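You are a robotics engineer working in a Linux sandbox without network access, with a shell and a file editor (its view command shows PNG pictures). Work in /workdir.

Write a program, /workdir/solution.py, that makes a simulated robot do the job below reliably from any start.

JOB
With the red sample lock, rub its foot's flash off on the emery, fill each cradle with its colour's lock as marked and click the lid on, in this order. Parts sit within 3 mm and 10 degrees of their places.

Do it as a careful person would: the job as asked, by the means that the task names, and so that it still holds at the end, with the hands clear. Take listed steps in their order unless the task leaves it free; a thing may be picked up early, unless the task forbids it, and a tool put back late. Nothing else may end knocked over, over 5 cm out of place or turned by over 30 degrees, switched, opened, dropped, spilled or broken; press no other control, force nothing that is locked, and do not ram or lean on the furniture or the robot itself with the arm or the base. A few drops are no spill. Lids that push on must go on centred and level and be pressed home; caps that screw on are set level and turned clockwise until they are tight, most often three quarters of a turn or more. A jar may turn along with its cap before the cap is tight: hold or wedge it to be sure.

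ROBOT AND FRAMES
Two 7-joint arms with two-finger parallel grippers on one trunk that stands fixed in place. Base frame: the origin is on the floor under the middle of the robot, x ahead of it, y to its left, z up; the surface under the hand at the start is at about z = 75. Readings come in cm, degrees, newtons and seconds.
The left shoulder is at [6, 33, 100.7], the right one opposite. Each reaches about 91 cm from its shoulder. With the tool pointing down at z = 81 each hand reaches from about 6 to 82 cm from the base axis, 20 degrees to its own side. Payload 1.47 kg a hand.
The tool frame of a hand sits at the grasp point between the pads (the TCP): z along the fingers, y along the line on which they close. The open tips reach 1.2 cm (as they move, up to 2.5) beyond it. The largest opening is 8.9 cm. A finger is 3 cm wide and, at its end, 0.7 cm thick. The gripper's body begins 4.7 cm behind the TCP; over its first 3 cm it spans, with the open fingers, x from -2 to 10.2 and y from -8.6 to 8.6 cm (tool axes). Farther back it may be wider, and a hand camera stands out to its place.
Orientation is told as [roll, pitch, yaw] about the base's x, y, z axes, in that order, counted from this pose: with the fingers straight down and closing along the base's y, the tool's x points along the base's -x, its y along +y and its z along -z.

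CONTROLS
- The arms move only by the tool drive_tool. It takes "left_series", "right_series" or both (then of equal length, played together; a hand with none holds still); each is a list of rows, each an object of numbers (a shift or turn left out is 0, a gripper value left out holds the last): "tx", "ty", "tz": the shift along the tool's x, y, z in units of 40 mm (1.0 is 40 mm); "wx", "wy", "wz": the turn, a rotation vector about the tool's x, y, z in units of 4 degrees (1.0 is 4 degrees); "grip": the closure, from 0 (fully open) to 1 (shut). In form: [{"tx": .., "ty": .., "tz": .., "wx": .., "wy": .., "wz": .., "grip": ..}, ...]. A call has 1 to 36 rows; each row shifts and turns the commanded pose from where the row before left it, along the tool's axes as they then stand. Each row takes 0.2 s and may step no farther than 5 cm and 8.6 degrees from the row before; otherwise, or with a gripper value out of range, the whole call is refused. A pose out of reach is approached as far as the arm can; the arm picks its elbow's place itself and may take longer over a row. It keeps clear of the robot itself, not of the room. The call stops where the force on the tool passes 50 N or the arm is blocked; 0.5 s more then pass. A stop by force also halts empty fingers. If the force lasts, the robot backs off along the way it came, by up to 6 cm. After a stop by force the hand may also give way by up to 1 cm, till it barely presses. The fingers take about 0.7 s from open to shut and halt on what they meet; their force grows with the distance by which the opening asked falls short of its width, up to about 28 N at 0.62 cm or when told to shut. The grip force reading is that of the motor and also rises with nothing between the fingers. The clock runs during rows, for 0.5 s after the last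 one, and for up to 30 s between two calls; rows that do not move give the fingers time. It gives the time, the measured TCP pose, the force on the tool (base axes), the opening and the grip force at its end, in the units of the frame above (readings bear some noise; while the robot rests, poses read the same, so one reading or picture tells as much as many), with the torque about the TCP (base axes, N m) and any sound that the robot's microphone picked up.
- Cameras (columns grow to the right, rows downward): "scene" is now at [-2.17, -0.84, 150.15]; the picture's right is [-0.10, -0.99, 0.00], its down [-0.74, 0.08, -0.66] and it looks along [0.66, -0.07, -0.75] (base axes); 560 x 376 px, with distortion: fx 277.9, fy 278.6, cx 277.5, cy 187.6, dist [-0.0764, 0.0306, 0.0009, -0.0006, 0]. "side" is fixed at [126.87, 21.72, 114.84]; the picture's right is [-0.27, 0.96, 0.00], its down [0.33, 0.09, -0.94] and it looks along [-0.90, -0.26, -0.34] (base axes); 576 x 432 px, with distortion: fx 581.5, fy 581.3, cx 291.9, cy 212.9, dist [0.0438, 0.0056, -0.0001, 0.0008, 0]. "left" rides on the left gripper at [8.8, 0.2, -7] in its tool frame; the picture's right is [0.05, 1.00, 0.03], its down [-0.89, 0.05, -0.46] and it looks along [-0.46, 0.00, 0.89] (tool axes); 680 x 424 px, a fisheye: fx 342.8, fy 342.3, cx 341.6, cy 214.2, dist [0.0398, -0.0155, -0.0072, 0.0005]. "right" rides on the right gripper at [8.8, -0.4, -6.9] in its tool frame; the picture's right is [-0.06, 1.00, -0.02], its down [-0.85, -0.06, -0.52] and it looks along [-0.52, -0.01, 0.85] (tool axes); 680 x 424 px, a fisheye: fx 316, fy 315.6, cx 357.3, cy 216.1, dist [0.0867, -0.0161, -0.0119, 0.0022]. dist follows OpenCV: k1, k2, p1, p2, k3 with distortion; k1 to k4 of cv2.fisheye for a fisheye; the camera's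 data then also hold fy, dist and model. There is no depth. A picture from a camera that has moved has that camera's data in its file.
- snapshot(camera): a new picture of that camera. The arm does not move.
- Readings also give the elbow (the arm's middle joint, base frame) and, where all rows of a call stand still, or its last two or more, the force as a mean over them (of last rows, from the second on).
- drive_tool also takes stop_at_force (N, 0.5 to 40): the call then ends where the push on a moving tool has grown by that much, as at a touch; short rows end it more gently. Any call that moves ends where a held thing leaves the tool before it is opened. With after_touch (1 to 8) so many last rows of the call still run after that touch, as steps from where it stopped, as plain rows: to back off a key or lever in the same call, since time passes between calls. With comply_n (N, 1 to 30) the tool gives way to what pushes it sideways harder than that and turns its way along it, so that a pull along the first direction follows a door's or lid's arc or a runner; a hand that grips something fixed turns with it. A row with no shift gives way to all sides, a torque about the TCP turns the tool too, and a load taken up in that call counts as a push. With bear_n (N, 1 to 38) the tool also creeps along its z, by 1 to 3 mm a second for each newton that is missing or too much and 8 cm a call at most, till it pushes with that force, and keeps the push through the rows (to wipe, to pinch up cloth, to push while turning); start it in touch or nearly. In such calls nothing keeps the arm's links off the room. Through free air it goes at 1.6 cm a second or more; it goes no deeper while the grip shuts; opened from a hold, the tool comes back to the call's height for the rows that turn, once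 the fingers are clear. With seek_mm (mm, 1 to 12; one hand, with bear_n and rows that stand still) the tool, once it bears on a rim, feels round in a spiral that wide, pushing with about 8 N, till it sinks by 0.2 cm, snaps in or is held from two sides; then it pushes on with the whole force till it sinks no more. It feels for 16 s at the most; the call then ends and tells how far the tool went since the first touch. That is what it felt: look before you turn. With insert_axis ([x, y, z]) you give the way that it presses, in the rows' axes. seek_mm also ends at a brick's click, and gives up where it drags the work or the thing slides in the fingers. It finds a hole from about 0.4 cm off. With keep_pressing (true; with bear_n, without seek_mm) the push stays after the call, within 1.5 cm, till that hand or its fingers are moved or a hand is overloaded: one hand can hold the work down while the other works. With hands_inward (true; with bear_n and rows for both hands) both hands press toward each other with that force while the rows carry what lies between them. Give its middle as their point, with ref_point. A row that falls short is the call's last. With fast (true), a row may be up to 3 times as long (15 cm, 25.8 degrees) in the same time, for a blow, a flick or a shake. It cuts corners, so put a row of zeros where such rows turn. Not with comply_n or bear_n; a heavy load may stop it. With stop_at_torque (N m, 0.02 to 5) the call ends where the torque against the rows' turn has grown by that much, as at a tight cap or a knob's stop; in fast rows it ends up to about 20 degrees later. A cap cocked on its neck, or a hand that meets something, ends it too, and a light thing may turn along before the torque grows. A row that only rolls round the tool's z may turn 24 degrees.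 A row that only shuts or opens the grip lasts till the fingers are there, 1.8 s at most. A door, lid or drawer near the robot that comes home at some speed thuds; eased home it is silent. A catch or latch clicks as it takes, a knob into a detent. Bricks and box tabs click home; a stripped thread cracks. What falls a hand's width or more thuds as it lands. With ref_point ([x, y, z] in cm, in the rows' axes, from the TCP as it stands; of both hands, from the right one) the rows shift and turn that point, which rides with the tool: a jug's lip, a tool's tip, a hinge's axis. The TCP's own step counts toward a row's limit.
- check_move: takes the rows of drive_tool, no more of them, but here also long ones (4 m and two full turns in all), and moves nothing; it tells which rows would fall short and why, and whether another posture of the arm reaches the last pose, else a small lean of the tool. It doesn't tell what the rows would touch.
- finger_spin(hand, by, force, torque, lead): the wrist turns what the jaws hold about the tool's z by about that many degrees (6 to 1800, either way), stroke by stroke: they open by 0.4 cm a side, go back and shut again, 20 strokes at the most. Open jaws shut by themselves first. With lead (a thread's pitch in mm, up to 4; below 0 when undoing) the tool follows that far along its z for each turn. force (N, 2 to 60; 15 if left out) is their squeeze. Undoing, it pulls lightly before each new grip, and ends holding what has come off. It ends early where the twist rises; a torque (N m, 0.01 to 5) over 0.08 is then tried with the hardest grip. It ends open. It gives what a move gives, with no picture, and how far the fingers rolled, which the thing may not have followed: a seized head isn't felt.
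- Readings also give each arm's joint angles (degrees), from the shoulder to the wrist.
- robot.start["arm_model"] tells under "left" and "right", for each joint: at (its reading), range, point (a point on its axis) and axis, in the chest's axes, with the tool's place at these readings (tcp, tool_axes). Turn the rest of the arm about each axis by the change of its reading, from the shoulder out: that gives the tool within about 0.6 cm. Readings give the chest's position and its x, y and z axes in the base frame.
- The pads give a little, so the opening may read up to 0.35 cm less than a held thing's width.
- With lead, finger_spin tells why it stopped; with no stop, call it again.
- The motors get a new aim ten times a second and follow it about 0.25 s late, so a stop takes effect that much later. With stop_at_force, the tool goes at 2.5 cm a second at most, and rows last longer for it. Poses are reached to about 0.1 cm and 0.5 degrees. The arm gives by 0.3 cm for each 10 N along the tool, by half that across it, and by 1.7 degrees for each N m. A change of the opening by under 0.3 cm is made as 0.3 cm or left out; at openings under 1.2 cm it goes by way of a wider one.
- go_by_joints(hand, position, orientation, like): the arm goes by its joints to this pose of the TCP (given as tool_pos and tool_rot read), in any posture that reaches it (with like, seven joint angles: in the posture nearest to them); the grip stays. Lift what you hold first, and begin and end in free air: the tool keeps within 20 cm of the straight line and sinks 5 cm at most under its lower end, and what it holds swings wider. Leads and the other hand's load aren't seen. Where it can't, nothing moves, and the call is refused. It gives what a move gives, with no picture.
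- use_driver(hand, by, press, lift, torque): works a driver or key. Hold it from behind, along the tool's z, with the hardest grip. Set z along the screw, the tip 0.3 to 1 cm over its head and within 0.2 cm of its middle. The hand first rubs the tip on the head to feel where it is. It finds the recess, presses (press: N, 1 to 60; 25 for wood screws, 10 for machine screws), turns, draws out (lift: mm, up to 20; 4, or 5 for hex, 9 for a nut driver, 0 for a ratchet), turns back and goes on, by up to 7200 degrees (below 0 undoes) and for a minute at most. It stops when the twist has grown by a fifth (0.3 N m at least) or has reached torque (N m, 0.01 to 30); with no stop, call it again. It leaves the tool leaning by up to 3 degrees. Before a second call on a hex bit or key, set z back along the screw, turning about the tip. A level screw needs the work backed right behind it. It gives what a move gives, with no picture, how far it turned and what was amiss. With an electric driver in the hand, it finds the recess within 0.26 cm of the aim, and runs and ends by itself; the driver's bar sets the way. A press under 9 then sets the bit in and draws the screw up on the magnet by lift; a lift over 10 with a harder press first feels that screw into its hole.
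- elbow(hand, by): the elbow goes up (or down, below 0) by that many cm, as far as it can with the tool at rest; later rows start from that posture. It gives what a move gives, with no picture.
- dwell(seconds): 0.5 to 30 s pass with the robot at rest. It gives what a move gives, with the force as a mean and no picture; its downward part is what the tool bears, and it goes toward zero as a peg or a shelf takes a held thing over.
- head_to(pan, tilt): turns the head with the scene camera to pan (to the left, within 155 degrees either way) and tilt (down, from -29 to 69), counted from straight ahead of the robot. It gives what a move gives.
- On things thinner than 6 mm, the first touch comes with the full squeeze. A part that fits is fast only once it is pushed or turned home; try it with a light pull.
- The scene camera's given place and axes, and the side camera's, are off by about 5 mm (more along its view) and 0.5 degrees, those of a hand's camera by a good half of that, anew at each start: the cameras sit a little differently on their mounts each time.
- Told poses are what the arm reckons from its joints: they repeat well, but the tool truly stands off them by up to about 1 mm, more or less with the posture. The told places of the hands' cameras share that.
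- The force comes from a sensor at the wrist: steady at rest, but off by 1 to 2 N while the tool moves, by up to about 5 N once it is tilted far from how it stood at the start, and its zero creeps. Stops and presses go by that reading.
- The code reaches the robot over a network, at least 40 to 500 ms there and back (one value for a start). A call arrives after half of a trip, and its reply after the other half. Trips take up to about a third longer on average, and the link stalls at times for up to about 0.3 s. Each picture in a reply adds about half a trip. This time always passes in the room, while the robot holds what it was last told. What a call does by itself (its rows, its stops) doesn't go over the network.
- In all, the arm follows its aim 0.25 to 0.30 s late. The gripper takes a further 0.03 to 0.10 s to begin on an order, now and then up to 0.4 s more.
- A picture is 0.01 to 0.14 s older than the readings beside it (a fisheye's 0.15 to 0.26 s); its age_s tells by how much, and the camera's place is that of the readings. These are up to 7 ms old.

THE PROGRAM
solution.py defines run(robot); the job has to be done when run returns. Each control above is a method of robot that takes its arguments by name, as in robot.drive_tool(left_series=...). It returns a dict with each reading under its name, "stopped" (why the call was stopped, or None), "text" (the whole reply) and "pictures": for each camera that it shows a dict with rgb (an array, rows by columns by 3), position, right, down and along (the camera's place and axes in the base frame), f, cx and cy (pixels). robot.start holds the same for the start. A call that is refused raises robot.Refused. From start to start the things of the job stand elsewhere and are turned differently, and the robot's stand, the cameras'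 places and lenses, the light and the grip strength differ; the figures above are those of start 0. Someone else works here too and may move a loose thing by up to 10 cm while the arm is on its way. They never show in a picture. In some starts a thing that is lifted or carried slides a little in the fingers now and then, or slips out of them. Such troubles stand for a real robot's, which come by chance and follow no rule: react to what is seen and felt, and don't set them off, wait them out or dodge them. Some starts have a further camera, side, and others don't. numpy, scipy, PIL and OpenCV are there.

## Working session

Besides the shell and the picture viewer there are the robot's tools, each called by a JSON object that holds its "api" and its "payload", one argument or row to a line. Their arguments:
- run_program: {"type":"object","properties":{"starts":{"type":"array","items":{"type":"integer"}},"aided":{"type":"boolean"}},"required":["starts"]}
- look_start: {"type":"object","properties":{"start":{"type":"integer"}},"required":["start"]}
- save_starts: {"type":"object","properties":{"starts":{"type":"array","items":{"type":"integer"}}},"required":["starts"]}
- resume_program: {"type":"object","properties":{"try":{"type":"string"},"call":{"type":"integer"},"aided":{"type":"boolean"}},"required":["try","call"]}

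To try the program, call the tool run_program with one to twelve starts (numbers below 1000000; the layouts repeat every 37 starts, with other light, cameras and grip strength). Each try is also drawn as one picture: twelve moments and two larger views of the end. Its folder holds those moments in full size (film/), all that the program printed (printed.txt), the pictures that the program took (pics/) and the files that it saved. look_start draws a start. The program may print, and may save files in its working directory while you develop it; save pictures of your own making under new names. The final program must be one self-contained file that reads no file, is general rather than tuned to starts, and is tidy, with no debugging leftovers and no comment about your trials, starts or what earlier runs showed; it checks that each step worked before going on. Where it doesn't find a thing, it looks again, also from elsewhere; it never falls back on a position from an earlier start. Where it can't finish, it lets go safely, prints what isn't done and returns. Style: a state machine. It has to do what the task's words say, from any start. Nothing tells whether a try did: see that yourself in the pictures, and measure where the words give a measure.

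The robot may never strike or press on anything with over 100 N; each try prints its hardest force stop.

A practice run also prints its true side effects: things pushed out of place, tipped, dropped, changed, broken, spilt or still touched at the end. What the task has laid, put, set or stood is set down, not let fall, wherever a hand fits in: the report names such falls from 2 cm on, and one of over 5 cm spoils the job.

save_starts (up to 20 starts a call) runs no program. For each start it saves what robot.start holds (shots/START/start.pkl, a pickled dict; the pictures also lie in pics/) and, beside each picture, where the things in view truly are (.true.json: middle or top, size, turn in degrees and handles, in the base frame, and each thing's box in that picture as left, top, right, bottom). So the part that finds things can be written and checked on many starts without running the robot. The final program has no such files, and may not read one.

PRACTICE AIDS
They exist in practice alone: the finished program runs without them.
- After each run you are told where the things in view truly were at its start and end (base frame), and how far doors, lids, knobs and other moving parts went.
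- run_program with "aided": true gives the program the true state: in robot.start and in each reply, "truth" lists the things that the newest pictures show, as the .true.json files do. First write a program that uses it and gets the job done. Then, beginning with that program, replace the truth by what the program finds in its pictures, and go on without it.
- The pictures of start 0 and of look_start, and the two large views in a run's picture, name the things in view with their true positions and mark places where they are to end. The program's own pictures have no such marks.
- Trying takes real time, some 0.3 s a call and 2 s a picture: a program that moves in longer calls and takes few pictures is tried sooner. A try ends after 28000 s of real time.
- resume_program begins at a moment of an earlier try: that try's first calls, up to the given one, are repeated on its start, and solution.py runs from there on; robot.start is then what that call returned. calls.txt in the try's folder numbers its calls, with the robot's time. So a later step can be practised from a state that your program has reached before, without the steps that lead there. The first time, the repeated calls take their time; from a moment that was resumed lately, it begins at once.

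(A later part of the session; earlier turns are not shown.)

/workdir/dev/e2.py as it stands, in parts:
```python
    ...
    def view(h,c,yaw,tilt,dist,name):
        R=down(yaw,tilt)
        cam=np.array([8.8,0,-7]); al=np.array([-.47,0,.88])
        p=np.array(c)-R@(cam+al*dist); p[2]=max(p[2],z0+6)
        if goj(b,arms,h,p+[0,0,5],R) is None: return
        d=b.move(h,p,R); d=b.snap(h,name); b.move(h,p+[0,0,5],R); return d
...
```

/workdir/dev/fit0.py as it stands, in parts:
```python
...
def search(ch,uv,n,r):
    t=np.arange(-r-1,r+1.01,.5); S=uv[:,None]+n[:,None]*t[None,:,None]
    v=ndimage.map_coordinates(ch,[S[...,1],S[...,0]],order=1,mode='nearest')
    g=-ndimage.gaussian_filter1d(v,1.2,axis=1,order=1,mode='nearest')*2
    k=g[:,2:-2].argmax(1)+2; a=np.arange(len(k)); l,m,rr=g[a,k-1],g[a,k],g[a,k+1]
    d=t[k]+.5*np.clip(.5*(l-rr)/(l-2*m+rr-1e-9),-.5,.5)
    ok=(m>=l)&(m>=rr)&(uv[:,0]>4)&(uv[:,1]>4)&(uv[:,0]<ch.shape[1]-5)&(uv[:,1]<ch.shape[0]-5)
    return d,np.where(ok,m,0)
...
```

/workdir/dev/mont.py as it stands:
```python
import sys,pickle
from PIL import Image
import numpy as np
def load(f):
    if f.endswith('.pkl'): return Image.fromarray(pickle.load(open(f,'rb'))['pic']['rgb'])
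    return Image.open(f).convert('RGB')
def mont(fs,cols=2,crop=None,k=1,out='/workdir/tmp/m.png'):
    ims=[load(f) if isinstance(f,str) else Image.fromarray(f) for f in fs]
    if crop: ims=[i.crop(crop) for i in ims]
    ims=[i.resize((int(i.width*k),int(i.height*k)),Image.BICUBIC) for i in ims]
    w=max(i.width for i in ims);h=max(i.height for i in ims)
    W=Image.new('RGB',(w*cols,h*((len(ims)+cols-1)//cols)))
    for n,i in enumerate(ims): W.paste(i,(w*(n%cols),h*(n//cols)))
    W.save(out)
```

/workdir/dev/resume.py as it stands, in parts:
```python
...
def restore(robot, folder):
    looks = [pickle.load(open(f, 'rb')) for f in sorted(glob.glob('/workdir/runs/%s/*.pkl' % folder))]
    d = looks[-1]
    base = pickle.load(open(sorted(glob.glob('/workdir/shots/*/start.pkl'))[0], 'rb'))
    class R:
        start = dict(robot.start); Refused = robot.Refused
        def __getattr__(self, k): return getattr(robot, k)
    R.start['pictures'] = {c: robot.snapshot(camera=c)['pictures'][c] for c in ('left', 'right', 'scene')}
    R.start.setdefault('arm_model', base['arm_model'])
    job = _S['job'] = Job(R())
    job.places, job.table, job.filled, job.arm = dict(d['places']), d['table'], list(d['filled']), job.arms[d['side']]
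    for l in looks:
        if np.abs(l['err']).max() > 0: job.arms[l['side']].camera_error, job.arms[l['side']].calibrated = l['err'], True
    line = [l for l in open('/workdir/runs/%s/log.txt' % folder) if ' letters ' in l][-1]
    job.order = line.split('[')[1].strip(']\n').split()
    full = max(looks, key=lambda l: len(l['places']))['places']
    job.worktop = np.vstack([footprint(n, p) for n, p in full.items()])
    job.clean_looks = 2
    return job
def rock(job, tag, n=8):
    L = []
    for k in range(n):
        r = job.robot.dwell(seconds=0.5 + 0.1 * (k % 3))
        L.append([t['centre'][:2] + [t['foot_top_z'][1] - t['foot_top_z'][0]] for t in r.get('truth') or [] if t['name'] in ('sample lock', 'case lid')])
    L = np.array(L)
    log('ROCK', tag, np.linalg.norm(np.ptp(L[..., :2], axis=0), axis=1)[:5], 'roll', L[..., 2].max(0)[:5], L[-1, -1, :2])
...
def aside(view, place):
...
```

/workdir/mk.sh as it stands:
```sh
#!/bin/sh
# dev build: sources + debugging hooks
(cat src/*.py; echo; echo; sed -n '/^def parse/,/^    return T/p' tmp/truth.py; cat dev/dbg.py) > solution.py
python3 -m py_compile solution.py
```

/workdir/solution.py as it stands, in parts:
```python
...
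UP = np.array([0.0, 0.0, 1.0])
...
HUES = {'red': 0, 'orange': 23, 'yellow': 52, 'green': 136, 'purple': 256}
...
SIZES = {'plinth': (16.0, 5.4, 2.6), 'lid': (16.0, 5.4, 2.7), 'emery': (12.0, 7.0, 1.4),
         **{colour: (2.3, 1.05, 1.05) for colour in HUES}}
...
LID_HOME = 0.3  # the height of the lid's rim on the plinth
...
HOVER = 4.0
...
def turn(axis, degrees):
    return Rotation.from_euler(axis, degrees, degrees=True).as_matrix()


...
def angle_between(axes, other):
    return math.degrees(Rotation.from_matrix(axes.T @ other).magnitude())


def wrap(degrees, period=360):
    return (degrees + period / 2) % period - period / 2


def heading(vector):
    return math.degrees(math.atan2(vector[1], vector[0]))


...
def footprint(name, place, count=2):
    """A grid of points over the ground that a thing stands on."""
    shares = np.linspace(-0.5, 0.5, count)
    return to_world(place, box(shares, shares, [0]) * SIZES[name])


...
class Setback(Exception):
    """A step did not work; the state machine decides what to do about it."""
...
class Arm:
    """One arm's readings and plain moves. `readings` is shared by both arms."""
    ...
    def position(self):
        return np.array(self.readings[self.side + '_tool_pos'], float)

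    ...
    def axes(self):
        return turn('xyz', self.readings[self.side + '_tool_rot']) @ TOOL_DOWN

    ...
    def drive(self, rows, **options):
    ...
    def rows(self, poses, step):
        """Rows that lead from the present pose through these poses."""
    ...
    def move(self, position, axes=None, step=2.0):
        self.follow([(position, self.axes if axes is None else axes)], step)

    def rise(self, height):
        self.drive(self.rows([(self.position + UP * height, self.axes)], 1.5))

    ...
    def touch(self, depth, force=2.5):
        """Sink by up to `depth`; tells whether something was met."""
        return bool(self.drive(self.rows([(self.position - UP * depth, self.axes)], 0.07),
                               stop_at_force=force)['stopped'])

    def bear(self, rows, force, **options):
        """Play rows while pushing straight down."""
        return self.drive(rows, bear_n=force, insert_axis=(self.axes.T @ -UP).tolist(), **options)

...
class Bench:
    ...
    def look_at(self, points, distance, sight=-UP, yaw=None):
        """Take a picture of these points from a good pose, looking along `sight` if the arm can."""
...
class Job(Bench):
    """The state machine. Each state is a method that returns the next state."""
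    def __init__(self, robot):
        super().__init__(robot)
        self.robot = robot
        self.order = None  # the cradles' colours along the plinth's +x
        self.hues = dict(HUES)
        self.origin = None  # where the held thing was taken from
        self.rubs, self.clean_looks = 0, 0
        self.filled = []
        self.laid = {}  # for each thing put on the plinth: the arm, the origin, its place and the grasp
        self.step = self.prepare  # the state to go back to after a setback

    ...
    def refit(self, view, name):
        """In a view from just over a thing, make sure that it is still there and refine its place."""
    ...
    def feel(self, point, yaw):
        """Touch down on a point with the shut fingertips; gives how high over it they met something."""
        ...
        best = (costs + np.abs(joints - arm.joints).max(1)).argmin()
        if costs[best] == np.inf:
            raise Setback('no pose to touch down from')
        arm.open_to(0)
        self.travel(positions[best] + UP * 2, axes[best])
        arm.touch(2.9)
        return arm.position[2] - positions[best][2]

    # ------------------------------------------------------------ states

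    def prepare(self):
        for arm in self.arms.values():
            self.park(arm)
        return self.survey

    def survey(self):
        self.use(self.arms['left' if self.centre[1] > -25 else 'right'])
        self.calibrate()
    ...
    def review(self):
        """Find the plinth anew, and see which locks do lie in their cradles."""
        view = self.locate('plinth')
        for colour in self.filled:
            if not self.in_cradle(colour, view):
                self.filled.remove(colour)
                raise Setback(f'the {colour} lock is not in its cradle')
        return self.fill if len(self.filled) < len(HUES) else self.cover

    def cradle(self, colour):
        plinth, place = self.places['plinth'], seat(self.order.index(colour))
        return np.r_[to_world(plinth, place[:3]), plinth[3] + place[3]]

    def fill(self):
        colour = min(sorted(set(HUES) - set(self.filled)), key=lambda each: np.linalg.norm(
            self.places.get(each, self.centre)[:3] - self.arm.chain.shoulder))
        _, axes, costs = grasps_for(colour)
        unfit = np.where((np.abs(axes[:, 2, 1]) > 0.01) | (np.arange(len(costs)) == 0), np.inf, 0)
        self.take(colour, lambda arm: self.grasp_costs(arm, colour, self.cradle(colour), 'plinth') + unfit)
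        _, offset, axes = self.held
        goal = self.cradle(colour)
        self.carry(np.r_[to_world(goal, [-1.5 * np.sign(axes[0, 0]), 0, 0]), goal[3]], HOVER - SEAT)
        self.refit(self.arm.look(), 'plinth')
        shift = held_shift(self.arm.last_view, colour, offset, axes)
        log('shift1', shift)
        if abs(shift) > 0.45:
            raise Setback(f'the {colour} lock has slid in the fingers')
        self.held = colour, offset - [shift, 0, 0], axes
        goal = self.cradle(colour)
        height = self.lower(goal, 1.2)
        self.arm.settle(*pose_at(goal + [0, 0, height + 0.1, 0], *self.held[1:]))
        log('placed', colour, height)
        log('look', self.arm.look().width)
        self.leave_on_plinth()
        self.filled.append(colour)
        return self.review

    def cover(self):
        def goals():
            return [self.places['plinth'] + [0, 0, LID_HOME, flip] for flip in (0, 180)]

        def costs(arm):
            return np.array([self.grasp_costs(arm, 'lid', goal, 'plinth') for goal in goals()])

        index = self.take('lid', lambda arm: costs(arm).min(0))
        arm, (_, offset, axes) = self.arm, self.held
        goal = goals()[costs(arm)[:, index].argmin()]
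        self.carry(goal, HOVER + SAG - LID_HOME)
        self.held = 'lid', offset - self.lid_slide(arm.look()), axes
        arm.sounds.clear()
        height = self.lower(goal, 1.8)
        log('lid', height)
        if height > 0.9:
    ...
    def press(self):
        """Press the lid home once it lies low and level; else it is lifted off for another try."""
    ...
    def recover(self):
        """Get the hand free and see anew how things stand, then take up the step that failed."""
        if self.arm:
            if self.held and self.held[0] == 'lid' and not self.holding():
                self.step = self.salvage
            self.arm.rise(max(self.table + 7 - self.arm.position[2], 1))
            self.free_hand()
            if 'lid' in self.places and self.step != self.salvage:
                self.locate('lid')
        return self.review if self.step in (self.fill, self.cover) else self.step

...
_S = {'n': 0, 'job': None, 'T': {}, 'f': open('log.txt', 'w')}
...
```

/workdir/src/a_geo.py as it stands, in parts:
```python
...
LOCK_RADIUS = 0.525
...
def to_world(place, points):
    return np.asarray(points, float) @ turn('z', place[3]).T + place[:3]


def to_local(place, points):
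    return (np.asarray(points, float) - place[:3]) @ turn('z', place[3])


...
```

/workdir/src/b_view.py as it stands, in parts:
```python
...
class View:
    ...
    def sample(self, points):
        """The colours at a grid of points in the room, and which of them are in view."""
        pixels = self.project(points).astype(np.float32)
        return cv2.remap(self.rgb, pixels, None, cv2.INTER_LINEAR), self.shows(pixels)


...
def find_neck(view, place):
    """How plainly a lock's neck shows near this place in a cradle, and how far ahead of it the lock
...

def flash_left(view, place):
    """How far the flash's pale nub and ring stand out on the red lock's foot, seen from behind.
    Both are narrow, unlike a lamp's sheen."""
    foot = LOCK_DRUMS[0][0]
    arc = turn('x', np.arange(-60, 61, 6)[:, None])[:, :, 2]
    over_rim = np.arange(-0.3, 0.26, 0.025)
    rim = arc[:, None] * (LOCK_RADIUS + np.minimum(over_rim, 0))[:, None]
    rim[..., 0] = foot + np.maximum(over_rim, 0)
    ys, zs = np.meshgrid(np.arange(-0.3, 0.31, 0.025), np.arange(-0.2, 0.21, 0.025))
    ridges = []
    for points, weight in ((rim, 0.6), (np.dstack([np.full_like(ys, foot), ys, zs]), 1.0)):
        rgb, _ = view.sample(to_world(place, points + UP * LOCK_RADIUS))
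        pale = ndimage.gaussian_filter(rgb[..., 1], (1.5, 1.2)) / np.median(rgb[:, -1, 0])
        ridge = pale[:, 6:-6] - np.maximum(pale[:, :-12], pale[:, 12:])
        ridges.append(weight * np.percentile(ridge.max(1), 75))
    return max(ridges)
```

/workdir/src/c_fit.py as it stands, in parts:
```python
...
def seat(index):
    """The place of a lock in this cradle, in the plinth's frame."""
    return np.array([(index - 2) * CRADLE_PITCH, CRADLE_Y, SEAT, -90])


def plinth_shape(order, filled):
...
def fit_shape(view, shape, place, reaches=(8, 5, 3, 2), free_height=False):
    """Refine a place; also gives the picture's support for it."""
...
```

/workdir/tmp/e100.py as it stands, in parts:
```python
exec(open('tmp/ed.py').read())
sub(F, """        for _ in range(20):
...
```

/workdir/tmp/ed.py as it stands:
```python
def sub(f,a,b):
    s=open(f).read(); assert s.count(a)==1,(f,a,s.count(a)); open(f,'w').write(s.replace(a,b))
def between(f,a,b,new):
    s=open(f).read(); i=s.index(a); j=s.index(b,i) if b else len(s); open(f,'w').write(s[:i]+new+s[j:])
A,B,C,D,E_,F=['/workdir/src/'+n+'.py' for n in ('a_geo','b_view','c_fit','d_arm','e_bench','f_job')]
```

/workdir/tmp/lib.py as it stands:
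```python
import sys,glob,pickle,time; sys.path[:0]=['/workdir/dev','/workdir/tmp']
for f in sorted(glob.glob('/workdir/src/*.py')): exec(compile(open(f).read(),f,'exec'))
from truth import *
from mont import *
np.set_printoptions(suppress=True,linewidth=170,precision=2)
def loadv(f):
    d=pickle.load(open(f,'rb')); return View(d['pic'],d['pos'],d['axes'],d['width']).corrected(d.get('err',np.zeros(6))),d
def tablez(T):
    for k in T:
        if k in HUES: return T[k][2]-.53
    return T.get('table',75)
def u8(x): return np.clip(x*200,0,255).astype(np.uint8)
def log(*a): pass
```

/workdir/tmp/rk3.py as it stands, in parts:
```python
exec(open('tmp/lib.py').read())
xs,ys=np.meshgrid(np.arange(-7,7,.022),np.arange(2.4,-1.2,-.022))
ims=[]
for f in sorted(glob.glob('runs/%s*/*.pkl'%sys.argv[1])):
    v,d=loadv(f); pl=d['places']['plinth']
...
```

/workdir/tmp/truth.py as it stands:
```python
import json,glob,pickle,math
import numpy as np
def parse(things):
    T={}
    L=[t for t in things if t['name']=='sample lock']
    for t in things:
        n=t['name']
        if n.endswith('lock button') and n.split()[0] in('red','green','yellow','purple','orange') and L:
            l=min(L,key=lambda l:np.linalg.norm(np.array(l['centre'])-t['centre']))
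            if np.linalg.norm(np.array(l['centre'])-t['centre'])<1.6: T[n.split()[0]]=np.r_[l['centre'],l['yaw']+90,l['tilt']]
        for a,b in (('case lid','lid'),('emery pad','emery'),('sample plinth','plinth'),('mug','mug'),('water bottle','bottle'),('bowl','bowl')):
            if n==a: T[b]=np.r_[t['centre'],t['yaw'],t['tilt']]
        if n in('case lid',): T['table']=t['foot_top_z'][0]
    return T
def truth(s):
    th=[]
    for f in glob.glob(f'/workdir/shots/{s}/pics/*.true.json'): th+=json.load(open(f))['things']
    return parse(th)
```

```bash
cd /workdir && cat > tmp/e101.py <<'EOF'
exec(open('tmp/ed.py').read())
sub(B, '''def flash_left(view, place):
''', '''def slot_offset(view, place):
    """How far to the side of a cradle's middle the dull slot in its lock's back is, seen from above."""
    xs, ys = np.meshgrid(np.arange(-1.05, -0.1, 0.03), np.arange(-0.66, 0.67, 0.02))
    points = np.dstack([xs + find_neck(view, place)[1], ys, np.full_like(xs, 2 * LOCK_RADIUS - 0.05)])
    chroma = np.ptp(view.sample(to_world(place, points))[0], axis=2)
    foot, back = (ndimage.gaussian_filter1d(chroma[:, part].mean(1), 1.5) for part in (xs[0] < -0.9, xs[0] > -0.75))
    depths = np.min([back[:-20], back[20:], foot[10:-10]], axis=0) - back[10:-10]
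    return ys[10 + depths.argmax(), 0]


def flash_left(view, place):
''')
EOF
python3 tmp/e101.py; cat > tmp/slot.py <<'EOF'
exec(open('tmp/lib.py').read())
import os
if not os.path.exists('tmp/slotset.pkl'):
  S=[]
  for r in sum([sorted(glob.glob('runs/%s*'%a)) for a in ('030','035','038')],[]):
    order=[l for l in open(r+'/log.txt') if ' letters ' in l][-1].split('[')[1].strip(']\n').split(); best={}
    for f in sorted(glob.glob(r+'/*review*.pkl')):
        v,d=loadv(f)
        for c in d['filled']:
            s=seat(order.index(c)); P0=d['places']['plinth']; eye=to_local(np.r_[to_world(P0,s[:3]),P0[3]-90],v.origin)
            q=abs(eye[1]/eye[2])+.3*abs(eye[0]/eye[2])
            if q<best.get(c,[.3])[0]: best[c]=(q,f,s)
    for c,(q,f,s) in best.items():
        v,d=loadv(f); P,_=fit_shape(v,plinth_shape(order,d['filled']),d['places']['plinth'],free_height=True)
        S.append((f,c,np.r_[to_world(P,s[:3]),P[3]-90]))
  pickle.dump(S,open('tmp/slotset.pkl','wb'))
S=pickle.load(open('tmp/slotset.pkl','rb')); out=[]
for f,c,pl in S:
    v,d=loadv(f); s=slot_offset(v,pl)
    xs,ys=np.meshgrid(np.arange(-.85,.85,.03),np.arange(-1.5,.8,.03))
    im=u8(v.sample(to_world(pl,np.dstack([ys,xs,np.full_like(xs,1.0)])))[0]*1.2).copy()
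    k=int(round((s+.85)/.03)); im[:12,k]=255; out.append((s,im))
out.sort(key=lambda o:o[0]); print(len(out),np.unique(np.round([o[0] for o in out],2),return_counts=True))
mont([o[1] for o in out],cols=22)
EOF
python3 tmp/slot.py; grep -h 'snap\]' runs/03[05]*/log.txt | cut -d' ' -f3,5- | tr '\n' ';'
```

```text
115 (array([-0.34, -0.32, -0.28, -0.26, -0.24, -0.22, -0.18, -0.12, -0.1 , -0.08, -0.06, -0.04, -0.02,  0.  ,  0.02,  0.04,  0.06,  0.08,  0.1 ,  0.12,  0.14,  0.16,  0.18,
        0.2 ,  0.22,  0.26,  0.28,  0.32]), array([ 1,  1,  3,  1,  3,  1,  2,  1,  3,  5, 10, 11, 16, 10,  6,  5,  6,  5,  2,  7,  3,  3,  2,  1,  4,  1,  1,  1]))
24 [-9.60 -0.50 23.50];16 [-6.60 -3.40 16.10];24 [-9.30 -2.20 25.00];24 [-9.70 5.20 23.70];24 [-7.80 4.20 23.70];24 [-8.90 -0.60 25.70];16 [-5.70 0.50 16.70];24 [-7.90 1.20 22.80];16 [-4.50 -0.80 15.90];24 [-9.30 -1.90 23.40];16 [-6.60 -0.60 17.70];24 [-10.30 4.20 23.70];24 [-10.70 -5.60 23.90];16 [-6.30 2.10 15.00];16 [-6.90 -2.50 15.30];24 [-8.10 -1.40 22.70];24 [-9.10 -2.00 24.70];24 [-9.70 5.20 23.70];24 [-9.60 -2.90 23.50];16 [-4.40 0.70 15.70];16 [-7.50 0.20 15.60];24 [-9.30 -6.80 23.10];16 [-5.60 -1.70 15.60];16 [-6.00 4.30 16.30];
```

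View /workdir/tmp/m.png

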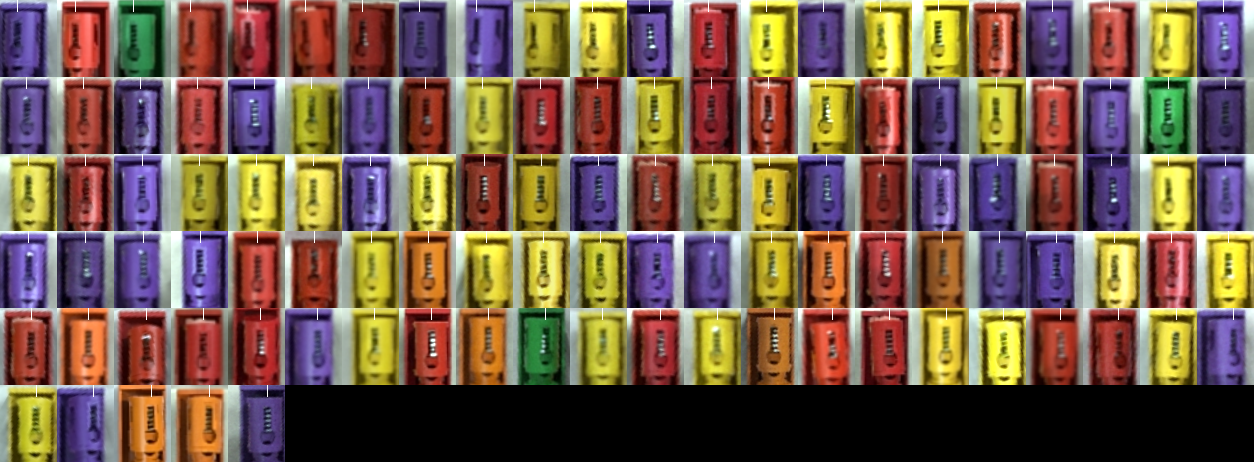

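```bash
cd /workdir && cat > tmp/e102.py <<'EOF'
exec(open('tmp/ed.py').read())
sub(F, """        self.filled = []
""", """        self.filled, self.unsteady = [], []
""")
sub(F, """        return self.fill if len(self.filled) < len(HUES) else self.cover
""", """        if len(self.filled) < len(HUES):
            return self.fill
        return self.steady if self.unsteady else self.cover
""")
sub(F, """        self.filled.append(colour)
        return self.review
""", '''        self.filled.append(colour)
        self.unsteady = list(self.order)
        return self.review

    def steady(self):
        """Roll each lock back until its slot is on top, and bring it to rest with a light touch."""
        while self.unsteady:
            colour = self.unsteady.pop()
            for tolerance in (0.14, 0.18, 0.22, 0.22):
                self.refit(self.look_at(footprint(colour, self.cradle(colour)), 12), 'plinth')
                offset = slot_offset(self.arm.last_view, self.cradle(colour))
                log('slot', colour, offset)
                if abs(offset) < tolerance:
                    break
                self.pat(self.cradle(colour), -offset)
            self.pat(self.cradle(colour))
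        return self.review
''')
sub(F, """    # ------------------------------------------------------------ states
""", '''    def pat(self, place, aside=0.0):
        """Touch the back of the lock at this place, rolling it by moving the fingertips aside."""
        arm = self.arm
        height = self.feel(to_world(place, [-0.3, -aside / 2, 2 * LOCK_RADIUS]), place[3])
        log('pat', aside, height, wrap(heading(arm.axes[:, 1]) - place[3] - 90, 180), arm.axes[2, 0])
        if abs(height) > 0.35:
            raise Setback('a lock does not lie in its cradle')
        if aside:
            arm.bear([{}] * 5 + arm.rows([(arm.position + turn('z', place[3])[:, 1] * aside, arm.axes)], 0.05), 2.5)
        arm.move(arm.position + UP * 0.6, step=0.06)

    # ------------------------------------------------------------ states
''')
sub(F, "(self.fill, self.cover) else", "(self.fill, self.steady, self.cover) else")
EOF
python3 tmp/e102.py; ./mk.sh && cat dev/resume.py >> solution.py && cat >> solution.py <<'EOF'
def run(robot):
    job = restore(robot, '038_start60')
    job.unsteady = list(job.order)
    rock(job, 'first', 5)
    job.steady()
    rock(job, 'steady', 5)
    job.review(); job.cover(); job.press()
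    rock(job, 'pressed', 5)
    arm, _, place, *_ = job.laid['lid']
    top = np.r_[place[:2], job.places['plinth'][2] + LID_HOME + SIZES['lid'][2], place[3]]
    for name in ('plain', 'comply2', 'comply1', 'lean.3', 'lean.5'):
        job.feel(top[:3], top[3]); p0, a0 = arm.position, arm.axes
        inward = (arm.chain.shoulder - p0) * [1, 1, 0]; inward /= np.linalg.norm(inward)
        for force in (10, 16, 24, 31):
            try:
                if name == 'plain': r = arm.bear([{}] * 8, force)
                elif name[0] == 'c': r = arm.bear([{}] * 8, force, comply_n=int(name[-1]))
                else:
                    way = -UP + inward * float(name[4:])
                    r = arm.drive([{}] * 8, bear_n=force, insert_axis=(arm.axes.T @ way).tolist())
                log('T', name, force, arm.force, arm.position - p0, angle_between(a0, arm.axes), r['stopped'])
            except robot.Refused as e:
                log('T', name, 'refused', e); break
        arm.rise(HOVER)
        rock(job, name, 4)
EOF
python3 -m py_compile solution.py
```

```text
(no output)
```

{"api": "resume_program", "payload": {
  "try": "038_start60",
  "call": 265,
  "aided": true
}}

```text
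start 60: the program ran to its end; ended at 844 s after 172 calls; force stops 0; side effects: none; picture: runs/042_start60/film.png
truly, at the start (base frame, cm): sample lock middle [72.5, 23.4, 74.8], turned -46.0 degrees; sample lock middle [57.4, -3.0, 74.8], turned -92.0 degrees; sample lock middle [59.6, 12.5, 74.8], turned 160.0 degrees; sample lock middle [74.2, 15.4, 74.8], turned -132.0 degrees; sample lock middle [64.1, 9.8, 74.8], turned -16.0 degrees; case lid middle [55.2, -15.0, 75.6], turned -71.0 degrees; mug middle [50.1, -32.6, 78.9], turned -175.0 degrees; green lock button middle [58.5, -3.0, 74.8], slid to -0.0 (shut 0.0, open 0.4); lid middle [61.7, -44.6, 95.2], turned 67.0 degrees; yellow lock button middle [59.2, 11.5, 74.8], slid to -0.0 (shut 0.0, open 0.4); bowl middle [65.8, -33.8, 76.6], turned 18.0 degrees; orange lock button middle [64.4, 10.9, 74.8], slid to -0.0 (shut 0.0, open 0.4); water bottle middle [61.7, -44.6, 84.9], turned 67.0 degrees; sample plinth middle [72.2, 3.5, 75.2], turned -109.0 degrees
truly, at the end (base frame, cm): sample lock middle [73.8, 2.9, 76.2], turned 70.0 degrees; sample lock middle [75.6, 8.2, 76.2], turned 71.0 degrees; sample lock middle [74.7, 5.5, 76.2], turned 71.0 degrees; sample lock middle [72.8, 0.2, 76.2], turned 70.0 degrees; sample lock middle [71.8, -2.4, 76.2], turned 69.0 degrees; case lid middle [72.9, 3.1, 75.9], turned -110.0 degrees; red lock button middle [72.7, 3.3, 76.2], slid to -0.0 (shut 0.0, open 0.4); purple lock button middle [71.7, 0.6, 76.2], slid to -0.0 (shut 0.0, open 0.4); yellow lock button middle [73.6, 5.9, 76.2], slid to -0.0 (shut 0.0, open 0.4); sample plinth middle [72.9, 3.1, 75.2], turned -110.0 degrees; orange lock button middle [70.8, -2.0, 76.2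], slid to -0.0 (shut 0.0, open 0.4); green lock button middle [74.5, 8.6, 76.2], slid to -0.0 (shut 0.0, open 0.4); springless cord lock middle [85.2, -0.2, 74.8], turned 22.0 degrees; cord lock button middle [84.1, -4.0, 74.8], slid to -0.0 (shut 0.0, open 0.4); cord lock button middle [86.2, 0.2, 74.8], slid to -0.0 (shut 0.0, open 0.4); blocked cord lock middle [84.1, -5.2, 74.8], turned 180.0 degrees
truly, parts that move: green lock button slides from 0 (shut) to 4 (open) mm: -0 at the start, -0 to -0 on the way, -0 at the end; yellow lock button slides from 0 (shut) to 4 (open) mm: -0 at the start, -0 to -0 on the way, -0 at the end; orange lock button slides from 0 (shut) to 4 (open) mm: -0 at the start, -0 to -0 on the way, -0 at the end; red lock button slides from 0 (shut) to 4 (open) mm: -0 at the start, -0 to -0 on the way, -0 at the end; purple lock button slides from 0 (shut) to 4 (open) mm: -0 at the start, -0 to -0 on the way, -0 at the end; cord lock button slides from 0 (shut) to 4 (open) mm: -0 at the start, -0 to -0 on the way, -0 at the end
```

```bash
cd /workdir && grep -E ' (T|ROCK|slot|pat|press|lid) ' runs/042_start60/log.txt | cut -d' ' -f2- | sed 's/0\.00/0/g'
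```

```text
ROCK first [0 0 0.22 0 0] roll [1.20 1.00 1.20 1.40 1.00] [55.20 -15.00]
slot orange -0.04
pat 0 -0.05 -0.22 0.26
slot purple 0.26
pat -0.26 -0.11 0.12 0.25
slot purple 0
pat 0 -0.08 0.11 0.26
slot red 0.08
pat 0 -0.09 -0.06 0.26
slot yellow 0.22
pat -0.22 -0.07 0.13 0.25
slot yellow 0
pat 0 -0.12 0.23 0.26
slot green -0.04
pat 0 0.01 0.07 0.26
ROCK steady [0 0 0 0 0] roll [1.00 1.10 1.00 1.00 1.00] [55.20 -15.00]
block lid [55.32 -14.76 74.44 108.00] 0.94
fit lid [55.34 -14.91 74.44 109.19] 0.92
route lid right 55 None
second lid [-0.20 -0.04 0 -0.11] 0.56
lid 0.39
press 10 [] [-3.40 -3.60 9.80]
press 16 [] [-5.20 -3.90 16.10]
press 24 [snap] [-9.60 -6.50 24.30]
ROCK pressed [0 0 0 0 0] roll [1.40 1.00 1.40 1.40 1.40] [72.70 3.10]
T plain 10 [-3.40 -4.20 10.50] [0.06 0.03 -0.08] 0.26 None
T plain 16 [-6.40 -6.00 16.20] [0.13 0.03 -0.06] 0.40 None
T plain 24 [-8.90 -6.90 23.60] [0.20 0.10 -0.07] 0.66 None
T plain 31 [-11.30 -8.70 31.00] [0.29 0.13 -0.10] 0.93 None
ROCK plain [0 0 0 0 0] roll [1.40 1.00 1.40 1.40 1.40] [73.00 3.30]
T comply2 10 [-0.70 -2.10 9.50] [0 -0.01 -0.03] 0.62 None
T comply2 16 [-0.20 -1.60 14.90] [0 -0.01 -0.05] 1.04 None
T comply2 24 [-1.00 -2.50 23.60] [0.02 0.02 -0.05] 1.35 None
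T comply2 31 [0.70 -1.00 30.60] [0 0.01 -0.06] 2.13 None
ROCK comply2 [0 0 0 0 0] roll [1.40 1.00 1.40 1.40 1.40] [73.00 3.30]
T comply1 10 [-0.30 -2.50 9.30] [-0.01 0 -0.03] 0.59 None
T comply1 16 [-0.30 -2.50 15.80] [-0.02 -0.01 -0.05] 1.12 None
T comply1 24 [1.40 -1.00 22.50] [-0.01 -0.01 -0.05] 1.39 None
T comply1 31 [0.10 -1.00 30.30] [-0.03 -0.02 -0.06] 1.98 None
ROCK comply1 [0 0 0 0 0] roll [1.40 1.00 1.40 1.40 1.40] [73.10 3.30]
T lean.3 10 [0.40 -1.50 10.60] [-0.03 -0.02 -0.05] 0.85 None
T lean.3 16 [0.80 -1.80 17.00] [-0.06 -0.02 -0.04] 1.38 None
T lean.3 24 [-0.90 -2.30 25.90] [-0.07 -0.02 -0.06] 1.83 None
T lean.3 31 [-1.00 -2.60 2.70] [-0.02 -0.05 0.02] 2.41 stopped in row 8 (right hand): the arm was blocked; the commanded pose is now the measured one
ROCK lean.3 [0 0 0 0 0] roll [1.40 1.00 1.40 1.40 1.40] [73.10 3.30]
T lean.5 10 [3.50 0.20 8.90] [-0.11 -0.02 -0.04] 0.99 None
T lean.5 16 [5.50 1.80 15.00] [-0.20 -0.07 -0.05] 1.78 None
T lean.5 24 [6.70 2.40 22.90] [-0.28 -0.14 -0.07] 2.62 None
T lean.5 31 [0.40 -2.20 1.80] [-0.40 -0.21 -0.02] 3.41 stopped in row 8 (right hand): the arm was blocked; the commanded pose is now the measured one
ROCK lean.5 [0 0 0 0 0] roll [1.40 1.00 1.40 1.40 1.40] [72.90 3.10]
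```

```bash
cd /workdir && cat > tmp/e103.py <<'EOF'
exec(open('tmp/ed.py').read())
sub(F, "arm.bear([{}] * 8, force)\n", "arm.bear([{}] * 8, force, comply_n=2)  # a sideways push would jolt the plinth\n")
EOF
python3 tmp/e103.py; cat > dev/lidlog.py <<'EOF'

# ---- truth after each call of the lid stage
_drive1 = Arm.drive
def _drive2(self, rows, **o):
    r = _drive1(self, rows, **o); j = _S['job']
    if not j.unsteady and len(j.filled) == 5 and self.position[2] < j.table + 8.5:
        L = [t for t in r.get('truth') or [] if t['name'] == 'sample lock']
        if len(L) == 5:
            P = j.places['plinth']; mid = to_local(P, np.mean([t['centre'] for t in L], axis=0))[:2]
            lid = [to_local(P, t['centre']) for t in r['truth'] if t['name'] == 'case lid']
            h = ''.join('%.0f' % (10 * (t['foot_top_z'][1] - t['foot_top_z'][0]) - 10) for t in L).replace('-', '')
            if lid and abs(lid[0][0]) + abs(lid[0][1]) < 2 and lid[0][2] < 2.5:
                log('L', [k[:4] + str(v) for k, v in o.items() if k != 'insert_axis'], 'h' + h, 'locks', mid, 'lid', lid[0], 'F', self.force.round().astype(int).tolist(), r.get('heard') or '')
    return r
Arm.drive = _drive2
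EOF
./mk.sh && cat dev/resume.py dev/lidlog.py >> solution.py && cat >> solution.py <<'EOF'
def run(robot):
    job = restore(robot, '038_start60')
    job.unsteady = list(job.order)
    rock(job, 'first', 5)
    job.steady()
    rock(job, 'steady', 5)
    job.review(); job.cover(); job.press()
    rock(job, 'pressed', 5)
EOF
python3 -m py_compile solution.py
```

```text
(no output)
```

{"api": "resume_program", "payload": {
  "try": "038_start60",
  "call": 265,
  "aided": true
}}

```text
start 60: the program crashed; ended at 664 s after 102 calls; force stops 0; side effects: case lid is still touched; picture: runs/043_start60/film.png
truly, at the start (base frame, cm): sample lock middle [72.5, 23.4, 74.8], turned -46.0 degrees; sample lock middle [57.4, -3.0, 74.8], turned -92.0 degrees; sample lock middle [59.6, 12.5, 74.8], turned 160.0 degrees; sample lock middle [74.2, 15.4, 74.8], turned -132.0 degrees; sample lock middle [64.1, 9.8, 74.8], turned -16.0 degrees; case lid middle [55.2, -15.0, 75.6], turned -71.0 degrees; mug middle [50.1, -32.6, 78.9], turned -175.0 degrees; green lock button middle [58.5, -3.0, 74.8], slid to -0.0 (shut 0.0, open 0.4); lid middle [61.7, -44.6, 95.2], turned 67.0 degrees; yellow lock button middle [59.2, 11.5, 74.8], slid to -0.0 (shut 0.0, open 0.4); bowl middle [65.8, -33.8, 76.6], turned 18.0 degrees; orange lock button middle [64.4, 10.9, 74.8], slid to -0.0 (shut 0.0, open 0.4); water bottle middle [61.7, -44.6, 84.9], turned 67.0 degrees; sample plinth middle [72.2, 3.5, 75.2], turned -109.0 degrees
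truly, at the end (base frame, cm): sample lock middle [73.1, 3.2, 76.2], turned 70.0 degrees; sample lock middle [74.9, 8.5, 76.2], turned 71.0 degrees; sample lock middle [74.0, 5.8, 76.2], turned 71.0 degrees; sample lock middle [72.2, 0.5, 76.2], turned 71.0 degrees; sample lock middle [71.3, -2.1, 76.2], turned 69.0 degrees; case lid middle [72.3, 3.6, 77.1], turned -109.0 degrees; red lock button middle [72.0, 3.6, 76.2], slid to -0.0 (shut 0.0, open 0.4); purple lock button middle [71.2, 0.9, 76.2], slid to -0.0 (shut 0.0, open 0.4); sample plinth middle [72.2, 3.5, 75.2], turned -109.0 degrees; yellow lock button middle [72.9, 6.2, 76.2], slid to -0.0 (shut 0.0, open 0.4); orange lock button middle [70.2, -1.6, 76.2], slid to -0.0 (shut 0.0, open 0.4); green lock button middle [73.9, 8.9, 76.2], slid to -0.0 (shut 0.0, open 0.4); springless cord lock middle [85.2, -0.2, 74.8], turned 22.0 degrees; cord lock button middle [84.1, -4.0, 74.8], slid to -0.0 (shut 0.0, open 0.4); cord lock button middle [86.2, 0.2, 74.8], slid to -0.0 (shut 0.0, open 0.4); blocked cord lock middle [84.1, -5.2, 74.8], turned 180.0 degrees
truly, parts that move: green lock button slides from 0 (shut) to 4 (open) mm: -0 at the start, -0 to -0 on the way, -0 at the end; yellow lock button slides from 0 (shut) to 4 (open) mm: -0 at the start, -0 to -0 on the way, -0 at the end; orange lock button slides from 0 (shut) to 4 (open) mm: -0 at the start, -0 to -0 on the way, -0 at the end; red lock button slides from 0 (shut) to 4 (open) mm: -0 at the start, -0 to -0 on the way, -0 at the end; purple lock button slides from 0 (shut) to 4 (open) mm: -0 at the start, -0 to -0 on the way, -0 at the end; cord lock button slides from 0 (shut) to 4 (open) mm: -0 at the start, -0 to -0 on the way, -0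 at the end
Traceback (most recent call last):
  File "solution.py", line 1611, in run
    job.review(); job.cover(); job.press()
                  ~~~~~~~~~^^
  File "solution.py", line 1354, in cover
    raise Setback('something is under the lid')
<run_path>.Setback: something is under the lid
```

```bash
cd /workdir && grep -E '^#[0-9]+ (L|ROCK|seek|lid|inhand) ' runs/043_start60/log.txt | cut -d' ' -f2- | sed 's/0\.00/0/g'
```

```text
ROCK steady [0 0 0 0 0] roll [1.00 1.10 1.00 1.10 1.00] [55.20 -15.00]
inhand [0.01 -0.02 0] 0.09 0.33
lid 1.76
```

```bash
cd /workdir && cat > dev/rock.py <<'EOF'

# ---- rocking logger, rub skipped (needs resume.py, lidlog.py)
class _Count:
    def __init__(self, robot): self._r, self.n = robot, 0
    def __getattr__(self, k):
        v = getattr(self._r, k)
        if k in ('start', 'Refused'): return v
        def f(**a):
            self.n += 1
            return v(**a)
        return f
_steady0, _cover0, _finish0 = Job.steady, Job.cover, Job.finish
def safe_rock(job, tag):
    try: rock(job, '%s@%d' % (tag, job.robot.n), 5)
    except Exception as e: log('ROCK', tag, 'failed', e)
def steady(self):
    safe_rock(self, 'filled')
    return _steady0(self)
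def cover(self):
    safe_rock(self, 'steady')
    return _cover0(self)
def finish(self):
    _finish0(self)
    safe_rock(self, 'end')
def rub(self): return self.review
Job.steady, Job.cover, Job.finish, Job.rub = steady, cover, finish, rub
def run(robot):
    _S['job'] = Job(_Count(robot))
    _S['job'].run()
EOF
cat > tmp/sum3.py <<'EOF'
import sys,glob,re
for r in sum([sorted(glob.glob('/workdir/runs/%s*'%a),key=lambda r:int(r.split('start')[1])) for a in sys.argv[1:]],[]):
    out=[];h0=None
    for l in open(r+'/log.txt'):
        w=l.split()
        if w[1]=='ROCK' and 'failed' not in l:
            a,b=[[float(x) for x in s.split()] for s in re.findall(r'\[([^\]]*)\]',l)[:2]]
            h0=''.join('%.0f'%abs(10*x-10) for x in b)
            out.append('%s h%s%s'%(w[2],h0,' ROCKS' if max(a)>0 else ''))
        elif w[1]=='slot' and abs(float(w[3]))>=.14: out.append(w[2][0]+w[3])
        elif w[1] in('SETBACK','lid'): out.append(' '.join(w[1:])[:70])
        elif w[1]=='L':
            h=re.search(r' h(\d+)',l).group(1)
            if 'seek' in l or 'snap' in l or any(abs(int(x)-int(y))>1 for x,y in zip(h,h0)): out.append(l.split(' L ')[1].split(' lid')[0].replace('locks ','')+(' snap' if 'snap' in l else '')); h0=h
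    print(r.split('start')[-1],'; '.join(out)[:700])
EOF
./mk.sh && cat dev/resume.py dev/lidlog.py dev/rock.py >> solution.py && python3 -m py_compile solution.py
```

```text
(no output)
```

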